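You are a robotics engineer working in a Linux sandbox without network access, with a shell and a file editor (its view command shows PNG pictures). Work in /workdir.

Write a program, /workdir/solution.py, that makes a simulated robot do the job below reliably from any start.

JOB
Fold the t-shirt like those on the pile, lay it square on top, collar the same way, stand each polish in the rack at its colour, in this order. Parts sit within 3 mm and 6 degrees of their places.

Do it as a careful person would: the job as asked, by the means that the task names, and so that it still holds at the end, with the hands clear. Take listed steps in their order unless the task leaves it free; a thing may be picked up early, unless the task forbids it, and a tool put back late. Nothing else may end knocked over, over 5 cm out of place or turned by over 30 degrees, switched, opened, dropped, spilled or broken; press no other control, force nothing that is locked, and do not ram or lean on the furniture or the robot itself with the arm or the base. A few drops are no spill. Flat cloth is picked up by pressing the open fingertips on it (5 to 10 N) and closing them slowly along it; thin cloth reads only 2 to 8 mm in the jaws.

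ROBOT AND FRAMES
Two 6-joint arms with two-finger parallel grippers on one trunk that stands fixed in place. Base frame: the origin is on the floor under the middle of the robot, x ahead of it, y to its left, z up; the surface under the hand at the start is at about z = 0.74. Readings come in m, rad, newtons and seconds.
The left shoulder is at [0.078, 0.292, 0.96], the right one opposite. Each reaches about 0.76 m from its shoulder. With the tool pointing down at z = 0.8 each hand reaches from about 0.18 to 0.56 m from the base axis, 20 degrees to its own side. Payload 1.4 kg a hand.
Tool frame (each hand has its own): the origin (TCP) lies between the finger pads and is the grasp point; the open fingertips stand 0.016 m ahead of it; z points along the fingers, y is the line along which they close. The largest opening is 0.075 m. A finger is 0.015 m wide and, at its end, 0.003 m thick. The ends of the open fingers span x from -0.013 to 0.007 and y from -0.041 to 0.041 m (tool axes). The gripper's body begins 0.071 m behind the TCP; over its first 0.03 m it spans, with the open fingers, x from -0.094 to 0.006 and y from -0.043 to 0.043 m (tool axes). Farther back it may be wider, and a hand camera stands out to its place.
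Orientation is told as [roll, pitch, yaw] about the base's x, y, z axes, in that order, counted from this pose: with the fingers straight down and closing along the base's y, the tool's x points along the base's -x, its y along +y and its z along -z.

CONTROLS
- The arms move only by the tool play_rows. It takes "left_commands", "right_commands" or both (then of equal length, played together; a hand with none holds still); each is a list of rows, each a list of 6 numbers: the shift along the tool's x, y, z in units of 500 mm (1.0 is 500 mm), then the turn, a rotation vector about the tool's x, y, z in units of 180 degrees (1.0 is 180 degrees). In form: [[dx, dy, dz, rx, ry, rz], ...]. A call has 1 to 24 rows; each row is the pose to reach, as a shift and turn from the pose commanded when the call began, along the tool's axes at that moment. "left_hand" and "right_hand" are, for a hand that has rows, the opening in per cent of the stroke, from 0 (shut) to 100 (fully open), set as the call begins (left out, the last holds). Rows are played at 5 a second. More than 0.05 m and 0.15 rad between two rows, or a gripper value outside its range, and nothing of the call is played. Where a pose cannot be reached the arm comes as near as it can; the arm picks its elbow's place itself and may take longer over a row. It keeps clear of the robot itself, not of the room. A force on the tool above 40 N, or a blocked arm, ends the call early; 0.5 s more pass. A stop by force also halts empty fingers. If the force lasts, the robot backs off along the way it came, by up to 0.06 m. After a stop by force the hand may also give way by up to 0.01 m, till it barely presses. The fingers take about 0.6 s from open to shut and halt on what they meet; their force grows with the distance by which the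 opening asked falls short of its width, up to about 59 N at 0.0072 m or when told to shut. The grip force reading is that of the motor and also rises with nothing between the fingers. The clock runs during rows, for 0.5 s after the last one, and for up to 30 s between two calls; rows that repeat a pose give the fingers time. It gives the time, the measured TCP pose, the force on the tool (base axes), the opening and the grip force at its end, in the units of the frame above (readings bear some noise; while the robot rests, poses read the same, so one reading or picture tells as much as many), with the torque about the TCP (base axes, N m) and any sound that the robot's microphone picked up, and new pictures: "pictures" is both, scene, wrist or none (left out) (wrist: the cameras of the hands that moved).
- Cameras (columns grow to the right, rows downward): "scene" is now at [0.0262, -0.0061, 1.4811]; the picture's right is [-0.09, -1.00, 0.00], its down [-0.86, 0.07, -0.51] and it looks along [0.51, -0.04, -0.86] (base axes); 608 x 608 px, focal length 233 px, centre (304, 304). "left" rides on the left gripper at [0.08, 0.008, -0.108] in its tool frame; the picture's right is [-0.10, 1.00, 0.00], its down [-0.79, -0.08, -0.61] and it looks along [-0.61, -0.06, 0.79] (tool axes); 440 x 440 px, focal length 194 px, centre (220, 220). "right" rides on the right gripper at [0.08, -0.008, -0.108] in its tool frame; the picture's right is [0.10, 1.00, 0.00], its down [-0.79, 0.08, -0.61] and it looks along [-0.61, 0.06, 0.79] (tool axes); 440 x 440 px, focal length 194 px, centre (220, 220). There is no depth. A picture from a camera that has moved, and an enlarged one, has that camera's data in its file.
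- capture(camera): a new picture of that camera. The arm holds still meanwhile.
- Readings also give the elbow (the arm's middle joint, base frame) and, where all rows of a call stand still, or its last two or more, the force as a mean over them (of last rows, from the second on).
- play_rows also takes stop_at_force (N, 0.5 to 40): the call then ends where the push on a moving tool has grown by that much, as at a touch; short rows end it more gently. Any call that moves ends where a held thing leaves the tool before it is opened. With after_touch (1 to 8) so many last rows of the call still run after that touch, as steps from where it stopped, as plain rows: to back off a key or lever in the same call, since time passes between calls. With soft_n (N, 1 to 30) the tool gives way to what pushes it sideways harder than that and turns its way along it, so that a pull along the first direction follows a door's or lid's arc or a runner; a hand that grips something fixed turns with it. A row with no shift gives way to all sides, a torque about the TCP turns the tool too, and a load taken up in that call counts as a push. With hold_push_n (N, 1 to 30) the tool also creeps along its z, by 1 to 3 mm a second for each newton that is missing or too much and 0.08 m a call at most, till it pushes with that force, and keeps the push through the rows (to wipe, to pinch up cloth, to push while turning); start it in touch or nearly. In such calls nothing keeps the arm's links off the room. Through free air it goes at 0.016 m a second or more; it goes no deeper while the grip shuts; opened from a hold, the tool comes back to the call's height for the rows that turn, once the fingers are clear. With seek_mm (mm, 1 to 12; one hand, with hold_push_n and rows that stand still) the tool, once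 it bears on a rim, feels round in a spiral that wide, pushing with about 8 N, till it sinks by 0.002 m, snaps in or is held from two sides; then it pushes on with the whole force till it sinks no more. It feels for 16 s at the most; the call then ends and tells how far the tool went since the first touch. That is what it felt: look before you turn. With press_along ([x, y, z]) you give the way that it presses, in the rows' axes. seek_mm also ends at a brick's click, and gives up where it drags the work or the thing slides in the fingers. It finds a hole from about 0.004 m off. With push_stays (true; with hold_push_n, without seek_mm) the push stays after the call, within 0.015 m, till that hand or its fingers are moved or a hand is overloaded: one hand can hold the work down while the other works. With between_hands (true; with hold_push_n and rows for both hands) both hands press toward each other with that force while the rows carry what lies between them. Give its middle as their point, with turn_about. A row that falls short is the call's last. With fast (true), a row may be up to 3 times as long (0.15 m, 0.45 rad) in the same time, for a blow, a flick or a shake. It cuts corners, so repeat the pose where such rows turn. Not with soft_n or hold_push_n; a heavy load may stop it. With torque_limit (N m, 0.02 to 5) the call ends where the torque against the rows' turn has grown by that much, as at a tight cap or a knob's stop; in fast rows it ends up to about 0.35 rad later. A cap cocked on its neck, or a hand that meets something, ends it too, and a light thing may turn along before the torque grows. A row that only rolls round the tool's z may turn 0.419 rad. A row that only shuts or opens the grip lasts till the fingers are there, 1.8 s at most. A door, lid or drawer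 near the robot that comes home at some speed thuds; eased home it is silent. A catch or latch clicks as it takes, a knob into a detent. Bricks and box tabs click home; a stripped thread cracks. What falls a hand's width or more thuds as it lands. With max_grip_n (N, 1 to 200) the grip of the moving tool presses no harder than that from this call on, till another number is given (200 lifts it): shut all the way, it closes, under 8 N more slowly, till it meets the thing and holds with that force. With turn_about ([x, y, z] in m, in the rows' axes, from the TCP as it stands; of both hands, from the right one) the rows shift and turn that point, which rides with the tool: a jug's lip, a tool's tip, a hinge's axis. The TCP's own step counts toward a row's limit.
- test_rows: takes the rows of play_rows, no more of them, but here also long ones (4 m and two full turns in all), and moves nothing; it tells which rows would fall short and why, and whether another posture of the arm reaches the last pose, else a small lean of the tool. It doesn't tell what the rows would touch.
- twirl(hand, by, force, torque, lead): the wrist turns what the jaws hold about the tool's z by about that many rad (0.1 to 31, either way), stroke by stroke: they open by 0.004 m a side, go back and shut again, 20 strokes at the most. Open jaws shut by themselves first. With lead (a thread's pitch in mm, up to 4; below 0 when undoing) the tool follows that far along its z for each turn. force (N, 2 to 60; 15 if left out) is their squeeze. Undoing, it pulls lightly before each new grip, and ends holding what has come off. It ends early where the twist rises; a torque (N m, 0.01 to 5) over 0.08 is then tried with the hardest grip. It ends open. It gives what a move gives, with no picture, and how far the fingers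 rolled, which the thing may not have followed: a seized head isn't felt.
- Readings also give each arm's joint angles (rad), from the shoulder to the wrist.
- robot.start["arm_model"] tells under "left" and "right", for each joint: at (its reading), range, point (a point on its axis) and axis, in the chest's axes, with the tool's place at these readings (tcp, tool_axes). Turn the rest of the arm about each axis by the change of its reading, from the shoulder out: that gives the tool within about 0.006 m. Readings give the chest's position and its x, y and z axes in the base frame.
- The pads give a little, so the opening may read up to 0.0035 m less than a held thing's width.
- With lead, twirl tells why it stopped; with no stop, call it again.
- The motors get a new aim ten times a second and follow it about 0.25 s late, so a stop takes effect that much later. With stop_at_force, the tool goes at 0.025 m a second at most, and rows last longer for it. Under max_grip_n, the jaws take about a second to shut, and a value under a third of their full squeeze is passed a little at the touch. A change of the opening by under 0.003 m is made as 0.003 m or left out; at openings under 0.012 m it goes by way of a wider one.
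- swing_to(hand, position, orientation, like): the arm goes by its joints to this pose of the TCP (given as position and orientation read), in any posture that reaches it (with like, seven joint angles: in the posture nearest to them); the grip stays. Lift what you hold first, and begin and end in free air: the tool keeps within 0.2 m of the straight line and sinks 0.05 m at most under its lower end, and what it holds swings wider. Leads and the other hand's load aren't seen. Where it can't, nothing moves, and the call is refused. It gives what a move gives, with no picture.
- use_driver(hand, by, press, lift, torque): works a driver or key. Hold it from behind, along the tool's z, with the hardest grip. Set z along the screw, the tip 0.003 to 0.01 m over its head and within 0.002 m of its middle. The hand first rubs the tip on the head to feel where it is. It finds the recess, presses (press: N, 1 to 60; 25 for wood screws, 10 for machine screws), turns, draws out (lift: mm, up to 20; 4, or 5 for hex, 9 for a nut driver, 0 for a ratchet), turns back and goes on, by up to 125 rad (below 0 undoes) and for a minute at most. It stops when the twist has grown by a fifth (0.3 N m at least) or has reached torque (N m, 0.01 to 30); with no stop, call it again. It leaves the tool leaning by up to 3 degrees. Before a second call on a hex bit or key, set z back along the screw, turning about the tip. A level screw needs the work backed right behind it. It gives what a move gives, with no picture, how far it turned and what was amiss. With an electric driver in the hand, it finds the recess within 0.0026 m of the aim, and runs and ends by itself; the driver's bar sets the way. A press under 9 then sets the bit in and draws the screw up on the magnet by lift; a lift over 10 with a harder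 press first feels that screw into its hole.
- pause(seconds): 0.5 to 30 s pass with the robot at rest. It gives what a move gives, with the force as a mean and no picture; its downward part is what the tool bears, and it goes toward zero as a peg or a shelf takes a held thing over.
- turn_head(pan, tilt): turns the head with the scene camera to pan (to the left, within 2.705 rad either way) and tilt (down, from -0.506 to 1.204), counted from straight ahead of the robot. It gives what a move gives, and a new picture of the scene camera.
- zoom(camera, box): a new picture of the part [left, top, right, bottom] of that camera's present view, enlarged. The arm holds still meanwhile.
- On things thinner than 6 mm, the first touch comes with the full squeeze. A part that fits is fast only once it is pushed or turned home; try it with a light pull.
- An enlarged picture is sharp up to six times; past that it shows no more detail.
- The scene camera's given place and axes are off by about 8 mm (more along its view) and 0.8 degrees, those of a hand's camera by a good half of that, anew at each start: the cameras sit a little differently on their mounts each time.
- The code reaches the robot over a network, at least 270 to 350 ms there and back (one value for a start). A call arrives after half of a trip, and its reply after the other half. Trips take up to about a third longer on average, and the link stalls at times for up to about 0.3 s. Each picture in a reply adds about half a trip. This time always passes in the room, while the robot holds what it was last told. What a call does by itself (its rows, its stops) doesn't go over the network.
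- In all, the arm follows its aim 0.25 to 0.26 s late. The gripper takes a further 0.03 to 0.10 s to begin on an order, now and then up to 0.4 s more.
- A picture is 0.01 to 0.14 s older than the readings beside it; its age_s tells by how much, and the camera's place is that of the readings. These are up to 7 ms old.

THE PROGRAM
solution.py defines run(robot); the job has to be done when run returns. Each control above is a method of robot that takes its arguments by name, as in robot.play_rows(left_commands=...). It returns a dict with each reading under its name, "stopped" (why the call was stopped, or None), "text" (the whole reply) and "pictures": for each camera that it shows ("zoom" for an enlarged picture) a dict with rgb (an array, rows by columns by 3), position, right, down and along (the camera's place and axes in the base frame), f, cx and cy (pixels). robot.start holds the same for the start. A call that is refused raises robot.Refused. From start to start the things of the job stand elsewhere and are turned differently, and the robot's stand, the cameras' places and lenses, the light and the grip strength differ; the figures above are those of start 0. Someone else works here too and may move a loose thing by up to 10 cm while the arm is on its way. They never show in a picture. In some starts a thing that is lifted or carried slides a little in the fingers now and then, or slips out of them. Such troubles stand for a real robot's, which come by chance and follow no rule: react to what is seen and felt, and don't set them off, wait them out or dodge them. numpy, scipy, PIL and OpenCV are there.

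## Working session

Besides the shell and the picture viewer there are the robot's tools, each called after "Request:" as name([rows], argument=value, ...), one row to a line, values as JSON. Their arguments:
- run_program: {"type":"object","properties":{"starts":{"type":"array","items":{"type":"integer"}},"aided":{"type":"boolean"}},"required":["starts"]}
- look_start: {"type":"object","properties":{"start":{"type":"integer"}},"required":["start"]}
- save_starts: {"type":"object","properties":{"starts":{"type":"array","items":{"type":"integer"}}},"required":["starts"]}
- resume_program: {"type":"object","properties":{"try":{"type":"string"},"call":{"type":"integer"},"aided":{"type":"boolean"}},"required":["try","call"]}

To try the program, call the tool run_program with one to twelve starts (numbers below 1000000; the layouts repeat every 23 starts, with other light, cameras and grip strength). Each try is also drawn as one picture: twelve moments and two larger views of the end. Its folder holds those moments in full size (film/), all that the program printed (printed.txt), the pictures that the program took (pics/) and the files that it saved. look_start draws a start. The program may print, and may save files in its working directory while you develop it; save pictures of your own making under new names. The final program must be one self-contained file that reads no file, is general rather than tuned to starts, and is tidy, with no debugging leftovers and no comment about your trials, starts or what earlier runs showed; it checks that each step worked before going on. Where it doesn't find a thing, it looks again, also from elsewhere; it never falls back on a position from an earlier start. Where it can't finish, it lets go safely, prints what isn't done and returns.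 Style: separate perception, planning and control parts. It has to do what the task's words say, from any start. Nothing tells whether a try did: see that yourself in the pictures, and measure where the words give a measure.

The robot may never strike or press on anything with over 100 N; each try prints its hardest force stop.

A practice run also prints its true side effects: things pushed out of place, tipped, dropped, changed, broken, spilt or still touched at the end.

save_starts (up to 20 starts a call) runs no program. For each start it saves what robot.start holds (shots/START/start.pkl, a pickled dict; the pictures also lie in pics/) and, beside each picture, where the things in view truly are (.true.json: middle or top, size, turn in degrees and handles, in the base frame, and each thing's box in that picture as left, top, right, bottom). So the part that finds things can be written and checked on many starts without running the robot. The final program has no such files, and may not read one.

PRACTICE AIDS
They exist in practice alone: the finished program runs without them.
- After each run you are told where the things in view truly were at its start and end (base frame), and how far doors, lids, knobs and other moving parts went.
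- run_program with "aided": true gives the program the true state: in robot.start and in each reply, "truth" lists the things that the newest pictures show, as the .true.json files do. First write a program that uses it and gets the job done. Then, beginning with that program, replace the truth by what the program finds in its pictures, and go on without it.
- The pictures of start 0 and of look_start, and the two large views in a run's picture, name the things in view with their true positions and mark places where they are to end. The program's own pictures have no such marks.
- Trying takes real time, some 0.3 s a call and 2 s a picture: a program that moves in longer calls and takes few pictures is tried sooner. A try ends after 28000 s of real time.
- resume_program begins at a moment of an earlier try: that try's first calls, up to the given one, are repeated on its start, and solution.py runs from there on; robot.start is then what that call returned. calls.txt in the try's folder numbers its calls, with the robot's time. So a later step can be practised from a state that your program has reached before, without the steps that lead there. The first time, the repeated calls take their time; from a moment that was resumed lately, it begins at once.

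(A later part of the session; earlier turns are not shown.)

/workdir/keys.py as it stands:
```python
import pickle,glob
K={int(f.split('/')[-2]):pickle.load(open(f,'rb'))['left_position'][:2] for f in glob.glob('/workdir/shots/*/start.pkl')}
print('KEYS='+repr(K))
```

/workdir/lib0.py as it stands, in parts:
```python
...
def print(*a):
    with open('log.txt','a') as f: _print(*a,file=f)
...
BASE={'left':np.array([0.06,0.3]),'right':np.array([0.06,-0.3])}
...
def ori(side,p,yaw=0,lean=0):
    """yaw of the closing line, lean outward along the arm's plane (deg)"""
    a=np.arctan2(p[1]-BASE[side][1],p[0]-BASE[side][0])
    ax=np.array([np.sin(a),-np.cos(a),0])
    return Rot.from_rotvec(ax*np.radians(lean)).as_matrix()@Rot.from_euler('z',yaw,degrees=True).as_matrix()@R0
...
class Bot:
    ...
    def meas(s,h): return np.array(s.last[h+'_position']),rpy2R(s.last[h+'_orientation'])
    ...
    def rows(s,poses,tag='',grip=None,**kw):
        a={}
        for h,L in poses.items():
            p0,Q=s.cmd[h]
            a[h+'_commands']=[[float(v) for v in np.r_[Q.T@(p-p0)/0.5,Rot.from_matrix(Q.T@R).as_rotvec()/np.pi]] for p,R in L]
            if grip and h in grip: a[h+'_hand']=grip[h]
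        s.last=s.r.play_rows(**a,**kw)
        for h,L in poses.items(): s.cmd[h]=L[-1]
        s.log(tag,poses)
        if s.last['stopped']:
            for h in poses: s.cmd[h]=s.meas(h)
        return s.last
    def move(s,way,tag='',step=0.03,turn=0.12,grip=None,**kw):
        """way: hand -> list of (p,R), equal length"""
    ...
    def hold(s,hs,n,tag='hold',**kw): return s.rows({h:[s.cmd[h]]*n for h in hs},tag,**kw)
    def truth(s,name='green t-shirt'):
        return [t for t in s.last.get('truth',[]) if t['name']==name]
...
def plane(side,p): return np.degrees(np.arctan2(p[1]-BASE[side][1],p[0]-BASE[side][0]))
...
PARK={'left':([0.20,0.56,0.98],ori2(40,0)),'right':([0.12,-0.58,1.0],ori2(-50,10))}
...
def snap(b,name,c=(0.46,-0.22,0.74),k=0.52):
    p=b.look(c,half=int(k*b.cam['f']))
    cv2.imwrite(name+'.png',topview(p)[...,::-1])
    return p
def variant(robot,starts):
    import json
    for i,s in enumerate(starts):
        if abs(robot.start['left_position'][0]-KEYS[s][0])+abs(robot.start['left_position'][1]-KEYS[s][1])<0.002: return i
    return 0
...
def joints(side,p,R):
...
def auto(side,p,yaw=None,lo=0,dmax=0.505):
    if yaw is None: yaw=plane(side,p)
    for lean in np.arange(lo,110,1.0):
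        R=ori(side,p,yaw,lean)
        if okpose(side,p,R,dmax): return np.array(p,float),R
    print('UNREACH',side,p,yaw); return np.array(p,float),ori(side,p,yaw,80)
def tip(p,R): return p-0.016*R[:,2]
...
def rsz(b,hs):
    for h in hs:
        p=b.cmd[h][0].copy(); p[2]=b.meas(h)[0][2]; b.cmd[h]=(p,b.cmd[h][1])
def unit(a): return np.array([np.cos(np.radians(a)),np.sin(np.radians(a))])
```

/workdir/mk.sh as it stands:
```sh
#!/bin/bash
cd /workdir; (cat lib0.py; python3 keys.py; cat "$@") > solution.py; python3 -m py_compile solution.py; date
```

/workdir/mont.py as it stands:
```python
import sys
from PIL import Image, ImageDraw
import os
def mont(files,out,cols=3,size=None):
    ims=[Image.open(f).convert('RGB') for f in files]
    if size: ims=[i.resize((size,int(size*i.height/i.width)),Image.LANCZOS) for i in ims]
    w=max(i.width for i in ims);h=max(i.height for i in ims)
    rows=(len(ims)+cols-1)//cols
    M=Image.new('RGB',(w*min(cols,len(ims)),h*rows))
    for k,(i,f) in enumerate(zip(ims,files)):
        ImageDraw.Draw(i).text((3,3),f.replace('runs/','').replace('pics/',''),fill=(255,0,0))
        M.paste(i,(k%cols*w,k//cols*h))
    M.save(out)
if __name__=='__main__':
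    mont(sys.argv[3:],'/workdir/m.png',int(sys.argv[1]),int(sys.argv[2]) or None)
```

Request:
run_program(starts=[0,23,46,69,92,115])

```text
start 0: the program ran to its end; ended at 22 s after 10 calls; force stops 0; side effects: none; picture: runs/012_start0/film.png
truly, at the start (base frame, m): green t-shirt middle [0.524, -0.14, 0.742], its own corners (two of the hem, then the upper outer ends) [[0.264, 0.042, 0.742], [0.264, -0.322, 0.743], [0.651, -0.415, 0.743], [0.651, 0.134, 0.743]], the middle of its top edge [0.748, -0.14, 0.742], 100% lying open; party rack middle [0.665, 0.279, 0.75], turned -38.0 degrees; party polish middle [0.597, 0.154, 0.766], turned -81.0 degrees; party polish middle [0.514, 0.343, 0.766], turned 145.0 degrees; party polish middle [0.514, 0.15, 0.766], turned -52.0 degrees; party polish middle [0.415, 0.123, 0.766], turned -143.0 degrees; party polish middle [0.452, 0.228, 0.766], turned 179.0 degrees
truly, at the end (base frame, m): green t-shirt middle [0.524, -0.14, 0.742], its own corners (two of the hem, then the upper outer ends) [[0.264, 0.042, 0.742], [0.264, -0.322, 0.743], [0.651, -0.415, 0.743], [0.651, 0.134, 0.743]], the middle of its top edge [0.748, -0.14, 0.742], 100% lying open; party rack middle [0.665, 0.279, 0.75], turned -38.0 degrees; party polish middle [0.597, 0.154, 0.766], turned -81.0 degrees; party polish middle [0.514, 0.343, 0.766], turned 145.0 degrees; party polish middle [0.514, 0.15, 0.766], turned -52.0 degrees; party polish middle [0.415, 0.123, 0.766], turned -143.0 degrees; party polish middle [0.452, 0.228, 0.766], turned 179.0 degrees; folded green t-shirt middle [0.472, -0.57, 0.771], turned -85.0 degrees; folded green t-shirt middle [0.473, -0.563, 0.75], turned -87.0 degrees

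start 23: the program ran to its end; ended at 24 s after 10 calls; force stops 0; side effects: none; picture: runs/012_start23/film.png
truly, at the start (base frame, m): green t-shirt middle [0.524, -0.14, 0.742], its own corners (two of the hem, then the upper outer ends) [[0.264, 0.042, 0.742], [0.264, -0.322, 0.743], [0.651, -0.414, 0.743], [0.651, 0.134, 0.743]], the middle of its top edge [0.748, -0.14, 0.742], 100% lying open; party rack middle [0.665, 0.279, 0.75], turned -38.0 degrees; party polish middle [0.597, 0.154, 0.766], turned -81.0 degrees; party polish middle [0.514, 0.343, 0.766], turned 145.0 degrees; party polish middle [0.514, 0.15, 0.766], turned -52.0 degrees; party polish middle [0.415, 0.123, 0.766], turned -143.0 degrees; party polish middle [0.452, 0.228, 0.766], turned 179.0 degrees
truly, at the end (base frame, m): green t-shirt middle [0.524, -0.14, 0.742], its own corners (two of the hem, then the upper outer ends) [[0.264, 0.042, 0.742], [0.264, -0.322, 0.743], [0.651, -0.414, 0.743], [0.651, 0.134, 0.743]], the middle of its top edge [0.748, -0.14, 0.742], 100% lying open; party rack middle [0.665, 0.279, 0.75], turned -38.0 degrees; party polish middle [0.597, 0.154, 0.766], turned -81.0 degrees; party polish middle [0.514, 0.343, 0.766], turned 145.0 degrees; party polish middle [0.514, 0.15, 0.766], turned -52.0 degrees; party polish middle [0.415, 0.123, 0.766], turned -143.0 degrees; party polish middle [0.452, 0.228, 0.766], turned 179.0 degrees; folded green t-shirt middle [0.472, -0.57, 0.771], turned -85.0 degrees; folded green t-shirt middle [0.473, -0.563, 0.75], turned -87.0 degrees

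start 46: the program ran to its end; ended at 18 s after 10 calls; force stops 0; side effects: none; picture: runs/012_start46/film.png
truly, at the start (base frame, m): green t-shirt middle [0.524, -0.14, 0.742], its own corners (two of the hem, then the upper outer ends) [[0.264, 0.042, 0.742], [0.264, -0.322, 0.743], [0.651, -0.415, 0.743], [0.651, 0.134, 0.743]], the middle of its top edge [0.748, -0.14, 0.742], 100% lying open; party rack middle [0.665, 0.279, 0.75], turned -38.0 degrees; party polish middle [0.597, 0.154, 0.766], turned -81.0 degrees; party polish middle [0.514, 0.343, 0.766], turned 145.0 degrees; party polish middle [0.514, 0.15, 0.766], turned -52.0 degrees; party polish middle [0.415, 0.123, 0.766], turned -143.0 degrees; party polish middle [0.452, 0.228, 0.766], turned 179.0 degrees
truly, at the end (base frame, m): green t-shirt middle [0.524, -0.14, 0.742], its own corners (two of the hem, then the upper outer ends) [[0.264, 0.042, 0.742], [0.264, -0.322, 0.743], [0.651, -0.415, 0.743], [0.651, 0.134, 0.743]], the middle of its top edge [0.748, -0.14, 0.742], 100% lying open; party rack middle [0.665, 0.279, 0.75], turned -38.0 degrees; party polish middle [0.597, 0.154, 0.766], turned -81.0 degrees; party polish middle [0.514, 0.343, 0.766], turned 145.0 degrees; party polish middle [0.514, 0.15, 0.766], turned -52.0 degrees; party polish middle [0.415, 0.123, 0.766], turned -143.0 degrees; party polish middle [0.452, 0.228, 0.766], turned 179.0 degrees; folded green t-shirt middle [0.472, -0.57, 0.771], turned -85.0 degrees; folded green t-shirt middle [0.473, -0.563, 0.75], turned -87.0 degrees

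start 69: the program ran to its end; ended at 24 s after 10 calls; force stops 0; side effects: none; picture: runs/012_start69/film.png
truly, at the start (base frame, m): green t-shirt middle [0.524, -0.14, 0.742], its own corners (two of the hem, then the upper outer ends) [[0.264, 0.042, 0.742], [0.264, -0.322, 0.743], [0.651, -0.415, 0.743], [0.651, 0.134, 0.743]], the middle of its top edge [0.748, -0.14, 0.742], 100% lying open; party rack middle [0.665, 0.279, 0.75], turned -38.0 degrees; party polish middle [0.597, 0.154, 0.766], turned -81.0 degrees; party polish middle [0.514, 0.343, 0.766], turned 145.0 degrees; party polish middle [0.514, 0.15, 0.766], turned -52.0 degrees; party polish middle [0.415, 0.123, 0.766], turned -143.0 degrees; party polish middle [0.452, 0.228, 0.766], turned 179.0 degrees
truly, at the end (base frame, m): green t-shirt middle [0.524, -0.14, 0.742], its own corners (two of the hem, then the upper outer ends) [[0.264, 0.042, 0.742], [0.264, -0.322, 0.743], [0.651, -0.415, 0.743], [0.651, 0.134, 0.743]], the middle of its top edge [0.748, -0.14, 0.742], 100% lying open; party rack middle [0.665, 0.279, 0.75], turned -38.0 degrees; party polish middle [0.597, 0.154, 0.766], turned -81.0 degrees; party polish middle [0.514, 0.343, 0.766], turned 145.0 degrees; party polish middle [0.514, 0.15, 0.766], turned -52.0 degrees; party polish middle [0.415, 0.123, 0.766], turned -143.0 degrees; party polish middle [0.452, 0.228, 0.766], turned 179.0 degrees; folded green t-shirt middle [0.472, -0.57, 0.771], turned -85.0 degrees; folded green t-shirt middle [0.473, -0.563, 0.75], turned -87.0 degrees

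start 92: the program ran to its end; ended at 24 s after 10 calls; force stops 0; side effects: none; picture: runs/012_start92/film.png
truly, at the start (base frame, m): green t-shirt middle [0.524, -0.14, 0.742], its own corners (two of the hem, then the upper outer ends) [[0.264, 0.042, 0.742], [0.264, -0.322, 0.743], [0.651, -0.415, 0.743], [0.651, 0.134, 0.743]], the middle of its top edge [0.748, -0.14, 0.742], 100% lying open; party rack middle [0.665, 0.279, 0.75], turned -38.0 degrees; party polish middle [0.597, 0.154, 0.766], turned -81.0 degrees; party polish middle [0.514, 0.343, 0.766], turned 145.0 degrees; party polish middle [0.514, 0.15, 0.766], turned -52.0 degrees; party polish middle [0.415, 0.123, 0.766], turned -143.0 degrees; party polish middle [0.452, 0.228, 0.766], turned 179.0 degrees
truly, at the end (base frame, m): green t-shirt middle [0.524, -0.14, 0.742], its own corners (two of the hem, then the upper outer ends) [[0.264, 0.042, 0.742], [0.264, -0.322, 0.743], [0.651, -0.415, 0.743], [0.651, 0.134, 0.743]], the middle of its top edge [0.748, -0.14, 0.742], 100% lying open; party rack middle [0.665, 0.279, 0.75], turned -38.0 degrees; party polish middle [0.597, 0.154, 0.766], turned -81.0 degrees; party polish middle [0.514, 0.343, 0.766], turned 145.0 degrees; party polish middle [0.514, 0.15, 0.766], turned -52.0 degrees; party polish middle [0.415, 0.123, 0.766], turned -143.0 degrees; party polish middle [0.452, 0.228, 0.766], turned 179.0 degrees; folded green t-shirt middle [0.472, -0.57, 0.771], turned -85.0 degrees; folded green t-shirt middle [0.473, -0.563, 0.75], turned -87.0 degrees

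start 115: the program ran to its end; ended at 23 s after 10 calls; force stops 0; side effects: none; picture: runs/012_start115/film.png
truly, at the start (base frame, m): green t-shirt middle [0.524, -0.14, 0.742], its own corners (two of the hem, then the upper outer ends) [[0.264, 0.042, 0.742], [0.264, -0.322, 0.743], [0.651, -0.415, 0.743], [0.651, 0.134, 0.743]], the middle of its top edge [0.748, -0.14, 0.742], 100% lying open; party rack middle [0.665, 0.279, 0.75], turned -38.0 degrees; party polish middle [0.597, 0.154, 0.766], turned -81.0 degrees; party polish middle [0.514, 0.343, 0.766], turned 145.0 degrees; party polish middle [0.514, 0.15, 0.766], turned -52.0 degrees; party polish middle [0.415, 0.123, 0.766], turned -143.0 degrees; party polish middle [0.452, 0.228, 0.766], turned 179.0 degrees
truly, at the end (base frame, m): green t-shirt middle [0.524, -0.14, 0.742], its own corners (two of the hem, then the upper outer ends) [[0.264, 0.042, 0.742], [0.264, -0.322, 0.743], [0.651, -0.415, 0.743], [0.651, 0.134, 0.743]], the middle of its top edge [0.748, -0.14, 0.742], 100% lying open; party rack middle [0.665, 0.279, 0.75], turned -38.0 degrees; party polish middle [0.597, 0.154, 0.766], turned -81.0 degrees; party polish middle [0.514, 0.343, 0.766], turned 145.0 degrees; party polish middle [0.514, 0.15, 0.766], turned -52.0 degrees; party polish middle [0.415, 0.123, 0.766], turned -143.0 degrees; party polish middle [0.452, 0.228, 0.766], turned 179.0 degrees; folded green t-shirt middle [0.472, -0.57, 0.771], turned -85.0 degrees; folded green t-shirt middle [0.473, -0.563, 0.75], turned -87.0 degrees
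```

```bash
cd /workdir; cat runs/012_start0/log.txt | cut -c1-420; for s in 23 46 69 92 115; do echo; grep -E "^V| in | far " runs/012_start$s/log.txt | cut -c1-220; done; python3 mont.py 3 500 $(for s in 0 23 46 69 92 115; do ls runs/012_start$s/pics/*scene.png | sed -n 1p; done)
```

```text
V 0
   2.5 park l p [0.1982 0.5616 0.9828] err [-1.8  1.6  2.8] rot [-0.2  0.2 -0. ] F [-2.7, -6.2, -3.3] gap 0.0749 0.0 
   5.5 far r p [ 0.6845 -0.2399  0.8824] err [-14.7   8.4  69.8] rot [ 0.1  0.7 -0.4] F [-5.1, -0.8, 0.8] gap 0.0749 0.1 
   7.9 near l p [0.2474 0.2743 0.9406] err [-36.6 264.3 140.6] rot [ 2.5 23.1 40.9] F [1.1, 2.6, 1.9] gap 0.0749 0.1 
dict_keys(['stopped', 'text', 'every row is in reach', 'pictures'])
every row is in reach
  11.8 in l p [0.4057 0.0852 0.8916] err [121.7 332.7  91.6] rot [ 3.  23.8 42.2] F [-0.9, -0.5, 1.6] gap 0.0749 0.0 
clock: 11.8
left_position: [0.4057, 0.0852, 0.8916]
left_orientation: [-0.283, -0.445, -0.269]
left_ft_force: [-0.9, -0.5, 1.6]
left_wrist_torque: [0.09, 0.11, 0.09]
left_finger_gap: 0.0749
left_finger_force: 0.0
left_joint angles: [0.457, 0.302, 0.0, 1.881, 0.471, 1.374, 0.175]
left_elbow: [0.1479, 0.2559, 1.212]
right_position: [0.6778, -0.2404, 0.865]
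right_orientation: [0.002, -0.605, 0.075]
right_ft_force: [0.9, 0.4, -2.2]
right_wrist_torque: [0.0, 0.12, -0.05]
right_finger_gap: 0.0749
right_finger_force: 0.0
right_joint angles: [0.098, 1.314, 0.0, 0.253, 0.969, 1.583, 0.019]
right_elbow: [0.334, -0.2731, 1.0269]
left joints allow a turn about the tool's z of: [2.269, -1.92]
chest position: [0.0001, 0.0, 0.96]
chest axes: [[1.0, 0.0, 0.0], [0.0, 1.0, 0.0], [0.0, 0.0, 1.0]]
head pan, tilt: [-0.086, 1.038]
  14.0 out l p [0.2477 0.2731 0.9408] err [-36.3 263.1 140.8] rot [ 2.5 23.2 42.5] F [4.9, -3.1, 3.6] gap 0.0749 0.0 
  16.3 near l p [0.3108 0.3398 0.9063] err [-73.2 329.8 106.3] rot [ 2.5 23.8 41.9] F [4.8, 0.9, 0.8] gap 0.0749 0.0 
dict_keys(['stopped', 'text', 'every row is in reach', 'pictures'])
every row is in reach
  20.0 in l p [0.4738 0.1498 0.8579] err [ 89.8 397.3  57.9] rot [ 2.6 23.9 42.2] F [2.3, -2.3, 0.3] gap 0.0749 0.0 
clock: 20.0
left_position: [0.4738, 0.1498, 0.8579]
left_orientation: [-0.232, -0.422, -0.155]
left_ft_force: [2.3, -2.3, 0.3]
left_wrist_torque: [0.1, 0.06, 0.12]
left_finger_gap: 0.0749
left_finger_force: 0.0
left_joint angles: [0.269, 0.497, 0.0, 1.728, 0.473, 1.386, 0.105]
left_elbow: [0.2011, 0.2609, 1.1921]
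right_position: [0.6774, -0.2404, 0.86]
right_orientation: [0.002, -0.599, 0.075]
right_ft_force: [0.9, 1.4, -2.9]
right_wrist_torque: [-0.01, 0.09, -0.05]
right_finger_gap: 0.0749
right_finger_force: 0.0
right_joint angles: [0.098, 1.326, 0.0, 0.248, 0.97, 1.583, 0.019]
right_elbow: [0.335, -0.2731, 1.024]
left joints allow a turn about the tool's z of: [2.269, -1.92]
chest position: [0.0001, 0.0, 0.96]
chest axes: [[1.0, 0.0, 0.0], [0.0, 1.0, 0.0], [0.0, 0.0, 1.0]]
head pan, tilt: [-0.086, 1.038]
  22.2 out l p [0.3119 0.3384 0.9028] err [-72.1 328.4 102.8] rot [ 2.9 23.3 42.2] F [4.7, -0.6, 0.6] gap 0.0749 0.2 

V 1
   5.5 far r p [ 0.6869 -0.2884  0.8862] err [-12.5   9.1  73.4] rot [-0.1 -0.7 -0.2] F [-8.8, 0.1, -0.4] gap 0.075 0.0 
  13.8 in l p [ 0.2866 -0.2585  0.8015] err [ 2.6 39.   1.5] rot [-0.2 -0.3  2.4] F [-2.4, 6.4, 1.1] gap 0.075 0.1 
  22.0 in l p [ 0.3877 -0.2465  0.8016] err [ 3.7 51.   1.6] rot [-0.1 -0.2  2.8] F [-7.7, 14.1, 1.0] gap 0.075 0.0 

V 2
   4.6 far r p [ 0.6318 -0.2354  0.8887] err [-20.2  12.7  74.3] rot [ 0.  -0.5 -0.6] F [-11.7, -1.6, -0.6] gap 0.0749 0.0 
   8.3 in l p [0.2176 0.3044 0.9448] err [-16.4 551.9 144.8] rot [ 7.8 26.6 63.2] F [-0.2, 1.1, 0.2] gap 0.0749 0.0 
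dict_keys(['stopped', 'text', 'every row is in reach', 'pictures'])
every row is in reach
  15.8 in l p [0.3671 0.2947 0.8699] err [ 33.1 542.2  69.9] rot [ 6.2 27.4 56.2] F [-3.8, 1.6, -0.4] gap 0.0749 0.0 

V 3
   5.0 far r p [ 0.6859 -0.2413  0.8794] err [-13.3   7.   66.8] rot [-0.   0.6 -0.4] F [-4.5, -0.5, 0.6] gap 0.075 0.1 
  12.7 in l p [ 0.2866 -0.1818  0.8019] err [ 2.6 65.7  1.9] rot [-0.4 -0.2  4.7] F [-2.9, 8.5, 0.4] gap 0.075 0.1 
dict_keys(['stopped', 'text', 'every row is in reach', 'pictures'])
every row is in reach
  21.3 in l p [ 0.3873 -0.1672  0.7969] err [ 3.3 80.3 -3.1] rot [0.7 0.5 4.9] F [-7.6, 14.1, 1.7] gap 0.075 0.0 

V 4
   5.5 far r p [ 0.6863 -0.2414  0.8778] err [-12.9   6.9  65.2] rot [-0.2  0.6 -0.5] F [-5.4, 0.5, 0.7] gap 0.075 0.1 
  12.5 in l p [ 0.2848 -0.1159  0.8002] err [  0.8 131.6   0.2] rot [-0.1 -0.   7.9] F [-1.4, 3.1, 0.6] gap 0.075 0.1 
dict_keys(['stopped', 'text', 'every row is in reach', 'pictures'])
every row is in reach
  21.1 in l p [ 0.3822 -0.0996  0.8025] err [ -1.8 147.9   2.5] rot [0.4 0.2 8.3] F [-4.1, 6.3, 0.2] gap 0.075 0.1 

V 5
   5.5 far r p [ 0.6923 -0.1967  0.8778] err [-6.5  2.4 65.5] rot [ 0.2 -0.2 -0.3] F [-6.9, -0.2, 0.3] gap 0.075 0.0 
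dict_keys(['stopped', 'text', 'every row is in reach', 'pictures'])
every row is in reach
  11.9 in l p [0.3955 0.0892 0.8985] err [111.5 286.7  98.5] rot [ 1.8 22.9 38.3] F [1.2, 0.8, 0.5] gap 0.075 0.1 
dict_keys(['stopped', 'text', 'every row is in reach', 'pictures'])
every row is in reach
  20.2 in l p [0.4677 0.1495 0.8642] err [ 83.7 347.   64.2] rot [ 1.8 22.7 38.1] F [-8.6, 1.9, -0.5] gap 0.075 0.1 
```

```bash
cd /workdir; cat runs/012_start0/calls.txt | cut -c1-400; ls runs/012_start0; python3 - <<'E'
from lib0 import *
import builtins
P=np.array([0.284,0.01,0.9]); RP=ori('left',P,plane('left',P),45)
p0,R0_=PARK['left']; p0=np.array(p0)
rv=Rot.from_matrix(RP@R0_.T).as_rotvec()
for t in np.linspace(0,1,17):
    builtins.print(t,np.round(joints('left',p0+(P-p0)*t,Rot.from_rotvec(rv*t).as_matrix()@R0_),3))
E
```

```text
1 2.5 s play_rows
2 5.5 s play_rows
3 7.9 s play_rows
4 8.3 s test_rows
5 11.8 s play_rows
6 14.0 s play_rows
7 16.3 s play_rows
8 16.6 s test_rows
9 20.0 s play_rows
10 22.2 s play_rows
calls.txt
film
film.png
log.txt
pics
printed.txt
solution.py
0.0 [ 0.41   1.029  0.246  1.549  1.346  0.    -0.33 ]
0.0625 [ 0.382  0.971  0.119  1.714  1.285 -0.049 -0.367]
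0.125 [ 0.357  0.902  0.     1.856  1.236 -0.097 -0.391]
0.1875 [ 0.333  0.819 -0.112  1.979  1.196 -0.143 -0.401]
0.25 [ 0.312  0.719 -0.219  2.087  1.159 -0.184 -0.392]
0.3125 [ 0.292  0.598 -0.319  2.18   1.119 -0.218 -0.36 ]
0.375 [ 0.275  0.453 -0.408  2.261  1.071 -0.24  -0.303]
0.4375 [ 0.259  0.284 -0.484  2.33   1.01  -0.246 -0.224]
0.5 [ 0.247  0.098 -0.537  2.387  0.932 -0.232 -0.129]
0.5625 [ 0.236 -0.094 -0.562  2.432  0.837 -0.2   -0.035]
0.625 [ 0.229 -0.278 -0.555  2.465  0.729 -0.156  0.043]
0.6875 [ 0.224 -0.441 -0.515  2.484  0.611 -0.11   0.095]
0.75 [ 0.223 -0.579 -0.45   2.489  0.487 -0.068  0.119]
0.8125 [ 0.225 -0.692 -0.364  2.48   0.364 -0.036  0.117]
0.875 [ 0.231 -0.782 -0.265  2.456  0.245 -0.014  0.094]
0.9375 [ 0.239 -0.855 -0.158  2.418  0.134 -0.002  0.053]
1.0 [ 0.251 -0.913 -0.047  2.367  0.037  0.    -0.   ]
```

```bash
cd /workdir; python3 - <<'E'
s=open('lib0.py').read()
s=s.replace("""        if s.last['stopped']:
            for h in poses: s.cmd[h]=s.meas(h)
""","""        std=('clock','left_','right_','chest','head pan','left joints allow','right joints allow','truth','pictures')
        extra=[l for l in s.last['text'].split('\\n') if not l.startswith(std)]
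        if extra: print('    TEXT',extra)
        for h in poses:
            if s.last['stopped'] or (np.linalg.norm(s.meas(h)[0]-s.cmd[h][0])>0.05): print('    RESYNC',h); s.cmd[h]=s.meas(h)
""")
s+='''
def params(side,p,R):
    x,z=R[:,0],R[:,2]
    K=np.asarray(p)-0.044*x-0.166*z
    d=K[:2]-BASE[side]; a=np.arctan2(d[1],d[0])
    D,a,q1,q3,q4,q5,q6=joints(side,p,R)
    lean=np.pi-q4-q1-q3
    return np.array([a,np.hypot(*d),K[2],lean,q5,q6])
def fromparams(side,u):
    a,r,kz,lean,q5,q6=u
    er=np.array([np.cos(a),np.sin(a),0]); et=np.array([-np.sin(a),np.cos(a),0]); ez=np.array([0,0,1.])
    z0=np.sin(lean)*er-np.cos(lean)*ez; ax=-(np.cos(lean)*er+np.sin(lean)*ez)
    z=np.cos(q5)*z0+np.sin(q5)*et
    x=np.cos(q6)*ax-np.sin(q6)*np.cross(z,ax)
    R=np.stack([x,np.cross(z,x),z],1)
    K=np.r_[BASE[side]+r*er[:2],kz]
    return K+0.044*x+0.166*z,R
def travel(b,goal,tag='travel',step=0.045,**kw):
    L={}
    for h,(p,R) in goal.items():
        u0=params(h,*b.cmd[h]); u1=params(h,np.array(p,float),R)
        L[h]=(u0,u1)
    for n in range(1,80):
        W={h:[fromparams(h,u0+(u1-u0)*i/n) for i in range(n+1)] for h,(u0,u1) in L.items()}
        if all(np.linalg.norm(w[i+1][0]-w[i][0])<step and Rot.from_matrix(w[i+1][1]@w[i][1].T).magnitude()<0.14 for w in W.values() for i in range(n)): break
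    return b.move({h:w[1:] for h,w in W.items()},tag,step=0.049,turn=0.145,**kw)
def park(b,hs=('left','right')): travel(b,{h:PARK[h] for h in hs},'park')
'''
open('lib0.py','w').write(s)
E
python3 - <<'E'
from lib0 import *
import builtins
for h,p,R in (('left',[0.3,0.1,0.8],ori('left',[0.3,0.1],-70,25)),('right',[0.5,-0.1,0.9],Rot.from_euler('x',0.4).as_matrix()@ori('right',[0.5,-0.1],-20,35))):
    q,Q=fromparams(h,params(h,p,R)); builtins.print(q,np.abs(Q-R).max())
E
cat > e6.py <<'E'
H=['left','right']
def pinch2(b,h,xy,R,w,force=7,z=TZ):
    q=tip(np.array([xy[0],xy[1],z+0.014]),R)
    travel(b,{h:(q+[0,0,0.04],R)},'above',grip={h:w/0.75})
    b.move({h:[(q,R),(q,R)]},'down')
    d=[float(v) for v in R.T@[0,0,-1.]]
    b.hold([h],8,'press',hold_push_n=force,press_along=d)
    b.hold([h],1,'pinch',hold_push_n=force,press_along=d,grip={h:0},pictures='wrist')
def tilt(R,axis,deg): return Rot.from_rotvec(np.r_[axis,0]*np.radians(deg)).as_matrix()@R
def sidefold(b,x0,c,phi,wl,wr,bulge,far=0.445,dl=0.012,tl=35,nrev=0.1075):
    A={'left':np.array([x0+dl,c-0.1075])}
    travel(b,{'right':auto('right',[0.5,-0.52,0.9])},'wait')
    Rl=auto('left',np.r_[A['left'],0.775],dmax=0.5)[1]
    pinch2(b,'left',A['left'],Rl,wl)
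    b.move({'left':[(b.cmd['left'][0]+[0.01,0.01,0.05],None)]},'up'); rsz(b,['left'])
    yl=plane('left',A['left'])
    B=A['left']+[0.06,0.12]; p,R=auto('left',np.r_[B,0.79],yl,lo=30)
    b.move({'left':[(tip(p,R),R)]},'aside')
    b.last=b.r.capture(camera='scene'); t=b.truth()[0]; print(t)
    A['right']=np.array([t['neck'][0]-0.484+far,t['neck'][1]-0.1075])
    Rr=auto('right',np.r_[A['right']-[0.01,0],0.775],dmax=0.508)[1]
    pinch2(b,'right',A['right'],Rr,wr)
    b.move({'right':[(b.cmd['right'][0]+[-0.03,0,0.05],None)]},'up'); rsz(b,['right'])
    y0={'left':yl,'right':plane('right',A['right'])}
    D=far-dl-wl/2000-0.004
    u=unit(phi); n=unit(phi+90)
    Hc=np.array([x0+0.0+0.1075*abs(u[1]),c+0.18-0.1075*u[0]])
    def two(o,z,tr=0):
        out={}
        for h,s in (('left',dl+0.008),('right',dl+0.008+D)):
            p,R=auto(h,np.r_[Hc+s*u+o*n,z],y0[h]+phi)
            if h=='right': R=tilt(R,u,tr)
            out[h]=(tip(p,R),R)
        return out
    def go(L,tag,**kw): return b.move({h:[w[h] for w in L] for h in H},tag,**kw)
    top=two(nrev-0.1675,TZ+0.395); L=[]
    P0={h:b.cmd[h][0]+0.016*b.cmd[h][1][:,2] for h in H}; P1={h:top[h][0]+0.016*top[h][1][:,2] for h in H}
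    for t in np.linspace(0.1,1,10):
        w={}
        for h in H:
            k=min(1,1.6*t) if h=='right' else t
            xy=(P0[h]+(P1[h]-P0[h])*k)[:2]; z=P0[h][2]+(P1[h][2]-P0[h][2])*t
            p,R=auto(h,np.r_[xy,z],y0[h]+phi*t,lo=30 if h=='left' else 0); w[h]=(tip(p,R),R)
        L.append(w)
    go(L,'lift',step=0.04,turn=0.14,pictures='scene')
    go([two(nrev-0.1675*(1-t),TZ+0.395-0.175*t) for t in (0.25,0.5,0.75,1)],'lay1',step=0.03,pictures='scene')
    go([two(nrev-0.215*t-bulge*np.sin(np.pi*t),TZ+0.22-0.208*t+bulge*np.sin(np.pi*t),tl*t) for t in np.linspace(0.1,1,10)],'lay2',step=0.04)
    b.hold(H,2,'open',grip={h:35 for h in H})
    b.move({'left':[(b.cmd['left'][0]+[0,0,0.03],None),auto('left',b.cmd['left'][0]+[0,0.05,0.12])],
            'right':[(b.cmd['right'][0]-0.04*b.cmd['right'][1][:,2],None),auto('right',b.cmd['right'][0]+[-0.03,-0.03,0.12])]},'away',step=0.045)
def run(robot):
    V=variant(robot,[0,23,46,69,47,70]); print('V',V)
    b=Bot(robot)
    t=b.truth()[0]; c=t['centre'][1]; x0=t['own_corners'][0][0]
    b.last=robot.turn_head(pan=-0.3,tilt=1.0); b.cam=b.last['pictures']['scene']
    phi,wl,wr,bulge=[(-35,50,50,0.02),(-35,40,40,0.0),(-25,60,60,0.01),(-35,70,70,0.01),(-35,50,50,0.01),(-25,40,60,0.02)][V]
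    sidefold(b,x0,c,phi,wl,wr,bulge)
    park(b)
    snap(b,'b_end')
E
./mk.sh e6.py
```

```text
[0.3 0.1 0.8] 1.6653345369377348e-16
[ 0.5 -0.1  0.9] 2.220446049250313e-16
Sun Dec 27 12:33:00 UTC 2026
```

Request:
run_program(starts=[0,23,46,69,47,70], aided=true)

```text
start 0: the program ran to its end; ended at 54 s after 21 calls; force stops 0; side effects: none; picture: runs/013_start0/film.png
truly, at the start (base frame, m): green t-shirt middle [0.524, -0.14, 0.742], its own corners (two of the hem, then the upper outer ends) [[0.264, 0.042, 0.742], [0.264, -0.322, 0.743], [0.651, -0.415, 0.743], [0.651, 0.134, 0.743]], the middle of its top edge [0.748, -0.14, 0.742], 100% lying open; party rack middle [0.665, 0.279, 0.75], turned -38.0 degrees; party polish middle [0.597, 0.154, 0.766], turned -81.0 degrees; party polish middle [0.514, 0.343, 0.766], turned 145.0 degrees; party polish middle [0.514, 0.15, 0.766], turned -52.0 degrees; party polish middle [0.415, 0.123, 0.766], turned -143.0 degrees; party polish middle [0.452, 0.228, 0.766], turned 179.0 degrees
truly, at the end (base frame, m): green t-shirt middle [0.539, -0.206, 0.75], its own corners (two of the hem, then the upper outer ends) [[0.346, -0.066, 0.742], [0.3, -0.16, 0.742], [0.671, -0.249, 0.754], [0.618, -0.254, 0.741]], the middle of its top edge [0.682, -0.326, 0.743], 52% lying open; party rack middle [0.665, 0.279, 0.75], turned -38.0 degrees; party polish middle [0.597, 0.154, 0.766], turned -81.0 degrees; party polish middle [0.514, 0.343, 0.766], turned 145.0 degrees; party polish middle [0.514, 0.15, 0.766], turned -52.0 degrees; party polish middle [0.415, 0.123, 0.766], turned -143.0 degrees; party polish middle [0.452, 0.228, 0.766], turned 179.0 degrees; folded green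 t-shirt middle [0.472, -0.57, 0.771], turned -85.0 degrees; folded green t-shirt middle [0.473, -0.563, 0.75], turned -87.0 degrees

start 23: the program ran to its end; ended at 55 s after 21 calls; force stops 0; side effects: none; picture: runs/013_start23/film.png
truly, at the start (base frame, m): green t-shirt middle [0.524, -0.14, 0.742], its own corners (two of the hem, then the upper outer ends) [[0.264, 0.042, 0.742], [0.264, -0.322, 0.743], [0.651, -0.414, 0.743], [0.651, 0.134, 0.743]], the middle of its top edge [0.748, -0.14, 0.742], 100% lying open; party rack middle [0.665, 0.279, 0.75], turned -38.0 degrees; party polish middle [0.597, 0.154, 0.766], turned -81.0 degrees; party polish middle [0.514, 0.343, 0.766], turned 145.0 degrees; party polish middle [0.514, 0.15, 0.766], turned -52.0 degrees; party polish middle [0.415, 0.123, 0.766], turned -143.0 degrees; party polish middle [0.452, 0.228, 0.766], turned 179.0 degrees
truly, at the end (base frame, m): green t-shirt middle [0.542, -0.199, 0.749], its own corners (two of the hem, then the upper outer ends) [[0.341, -0.081, 0.742], [0.306, -0.12, 0.742], [0.676, -0.242, 0.745], [0.605, -0.275, 0.741]], the middle of its top edge [0.715, -0.328, 0.742], 54% lying open; party rack middle [0.665, 0.279, 0.75], turned -38.0 degrees; party polish middle [0.597, 0.154, 0.766], turned -81.0 degrees; party polish middle [0.514, 0.343, 0.766], turned 145.0 degrees; party polish middle [0.514, 0.15, 0.766], turned -52.0 degrees; party polish middle [0.415, 0.123, 0.766], turned -143.0 degrees; party polish middle [0.452, 0.228, 0.766], turned 179.0 degrees; folded green t-shirt middle [0.472, -0.57, 0.771], turned -85.0 degrees; folded green t-shirt middle [0.473, -0.563, 0.75], turned -87.0 degrees

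start 46: the program ran to its end; ended at 56 s after 22 calls; force stops 0; side effects: none; picture: runs/013_start46/film.png
truly, at the start (base frame, m): green t-shirt middle [0.524, -0.14, 0.742], its own corners (two of the hem, then the upper outer ends) [[0.264, 0.042, 0.742], [0.264, -0.322, 0.743], [0.651, -0.415, 0.743], [0.651, 0.134, 0.743]], the middle of its top edge [0.748, -0.14, 0.742], 100% lying open; party rack middle [0.665, 0.279, 0.75], turned -38.0 degrees; party polish middle [0.597, 0.154, 0.766], turned -81.0 degrees; party polish middle [0.514, 0.343, 0.766], turned 145.0 degrees; party polish middle [0.514, 0.15, 0.766], turned -52.0 degrees; party polish middle [0.415, 0.123, 0.766], turned -143.0 degrees; party polish middle [0.452, 0.228, 0.766], turned 179.0 degrees
truly, at the end (base frame, m): green t-shirt middle [0.528, -0.175, 0.748], its own corners (two of the hem, then the upper outer ends) [[0.307, -0.064, 0.742], [0.263, -0.155, 0.742], [0.665, -0.179, 0.755], [0.611, -0.238, 0.741]], the middle of its top edge [0.728, -0.267, 0.742], 54% lying open; party rack middle [0.665, 0.279, 0.75], turned -38.0 degrees; party polish middle [0.597, 0.154, 0.766], turned -81.0 degrees; party polish middle [0.514, 0.343, 0.766], turned 145.0 degrees; party polish middle [0.514, 0.15, 0.766], turned -52.0 degrees; party polish middle [0.415, 0.123, 0.766], turned -143.0 degrees; party polish middle [0.452, 0.228, 0.766], turned 179.0 degrees; folded green t-shirt middle [0.472, -0.57, 0.771], turned -85.0 degrees; folded green t-shirt middle [0.473, -0.563, 0.75], turned -87.0 degrees

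start 69: the program ran to its end; ended at 57 s after 22 calls; force stops 0; side effects: none; picture: runs/013_start69/film.png
truly, at the start (base frame, m): green t-shirt middle [0.524, -0.14, 0.742], its own corners (two of the hem, then the upper outer ends) [[0.264, 0.042, 0.742], [0.264, -0.322, 0.743], [0.651, -0.415, 0.743], [0.651, 0.134, 0.743]], the middle of its top edge [0.748, -0.14, 0.742], 100% lying open; party rack middle [0.665, 0.279, 0.75], turned -38.0 degrees; party polish middle [0.597, 0.154, 0.766], turned -81.0 degrees; party polish middle [0.514, 0.343, 0.766], turned 145.0 degrees; party polish middle [0.514, 0.15, 0.766], turned -52.0 degrees; party polish middle [0.415, 0.123, 0.766], turned -143.0 degrees; party polish middle [0.452, 0.228, 0.766], turned 179.0 degrees
truly, at the end (base frame, m): green t-shirt middle [0.532, -0.195, 0.749], its own corners (two of the hem, then the upper outer ends) [[0.363, -0.034, 0.742], [0.303, -0.134, 0.742], [0.654, -0.239, 0.745], [0.619, -0.255, 0.741]], the middle of its top edge [0.698, -0.33, 0.742], 57% lying open; party rack middle [0.665, 0.279, 0.75], turned -38.0 degrees; party polish middle [0.597, 0.154, 0.766], turned -81.0 degrees; party polish middle [0.514, 0.343, 0.766], turned 145.0 degrees; party polish middle [0.514, 0.15, 0.766], turned -52.0 degrees; party polish middle [0.415, 0.123, 0.766], turned -143.0 degrees; party polish middle [0.452, 0.228, 0.766], turned 179.0 degrees; folded green t-shirt middle [0.472, -0.57, 0.771], turned -85.0 degrees; folded green t-shirt middle [0.473, -0.563, 0.75], turned -87.0 degrees

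start 47: the program ran to its end; ended at 55 s after 21 calls; force stops 0; side effects: none; picture: runs/013_start47/film.png
truly, at the start (base frame, m): green t-shirt middle [0.474, -0.14, 0.742], its own corners (two of the hem, then the upper outer ends) [[0.214, 0.042, 0.742], [0.214, -0.322, 0.743], [0.601, -0.415, 0.743], [0.601, 0.134, 0.743]], the middle of its top edge [0.698, -0.14, 0.742], 100% lying open; party rack middle [0.635, 0.263, 0.75], turned -119.0 degrees; party polish middle [0.43, 0.134, 0.766], turned -119.0 degrees; party polish middle [0.46, 0.405, 0.766], turned -133.0 degrees; party polish middle [0.395, 0.313, 0.766], turned 53.0 degrees; party polish middle [0.4, 0.182, 0.766], turned -104.0 degrees; party polish middle [0.423, 0.23, 0.766], turned 84.0 degrees
truly, at the end (base frame, m): green t-shirt middle [0.478, -0.193, 0.748], its own corners (two of the hem, then the upper outer ends) [[0.304, 0.017, 0.742], [0.23, -0.16, 0.741], [0.624, -0.244, 0.759], [0.548, -0.244, 0.741]], the middle of its top edge [0.656, -0.313, 0.742], 56% lying open; party rack middle [0.635, 0.263, 0.75], turned -119.0 degrees; party polish middle [0.43, 0.134, 0.766], turned -119.0 degrees; party polish middle [0.46, 0.405, 0.766], turned -133.0 degrees; party polish middle [0.395, 0.313, 0.766], turned 53.0 degrees; party polish middle [0.4, 0.182, 0.766], turned -104.0 degrees; party polish middle [0.423, 0.23, 0.766], turned 84.0 degrees; folded green t-shirt middle [0.425, -0.569, 0.771], turned -102.0 degrees; folded green t-shirt middle [0.423, -0.569, 0.75], turned -105.0 degrees

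start 70: the program ran to its end; ended at 55 s after 21 calls; force stops 0; side effects: none; picture: runs/013_start70/film.png
truly, at the start (base frame, m): green t-shirt middle [0.474, -0.14, 0.742], its own corners (two of the hem, then the upper outer ends) [[0.214, 0.042, 0.742], [0.214, -0.322, 0.743], [0.601, -0.415, 0.743], [0.601, 0.134, 0.743]], the middle of its top edge [0.698, -0.14, 0.742], 100% lying open; party rack middle [0.635, 0.263, 0.75], turned -119.0 degrees; party polish middle [0.43, 0.134, 0.766], turned -119.0 degrees; party polish middle [0.46, 0.405, 0.766], turned -133.0 degrees; party polish middle [0.395, 0.313, 0.766], turned 53.0 degrees; party polish middle [0.4, 0.182, 0.766], turned -104.0 degrees; party polish middle [0.423, 0.23, 0.766], turned 84.0 degrees
truly, at the end (base frame, m): green t-shirt middle [0.48, -0.162, 0.747], its own corners (two of the hem, then the upper outer ends) [[0.279, 0.022, 0.742], [0.227, -0.131, 0.741], [0.626, -0.191, 0.752], [0.564, -0.23, 0.741]], the middle of its top edge [0.672, -0.252, 0.742], 58% lying open; party rack middle [0.635, 0.263, 0.75], turned -119.0 degrees; party polish middle [0.43, 0.134, 0.766], turned -119.0 degrees; party polish middle [0.46, 0.405, 0.766], turned -133.0 degrees; party polish middle [0.395, 0.313, 0.766], turned 53.0 degrees; party polish middle [0.4, 0.182, 0.766], turned -104.0 degrees; party polish middle [0.423, 0.23, 0.766], turned 84.0 degrees; folded green t-shirt middle [0.425, -0.569, 0.771], turned -102.0 degrees; folded green t-shirt middle [0.423, -0.569, 0.75], turned -105.0 degrees
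```

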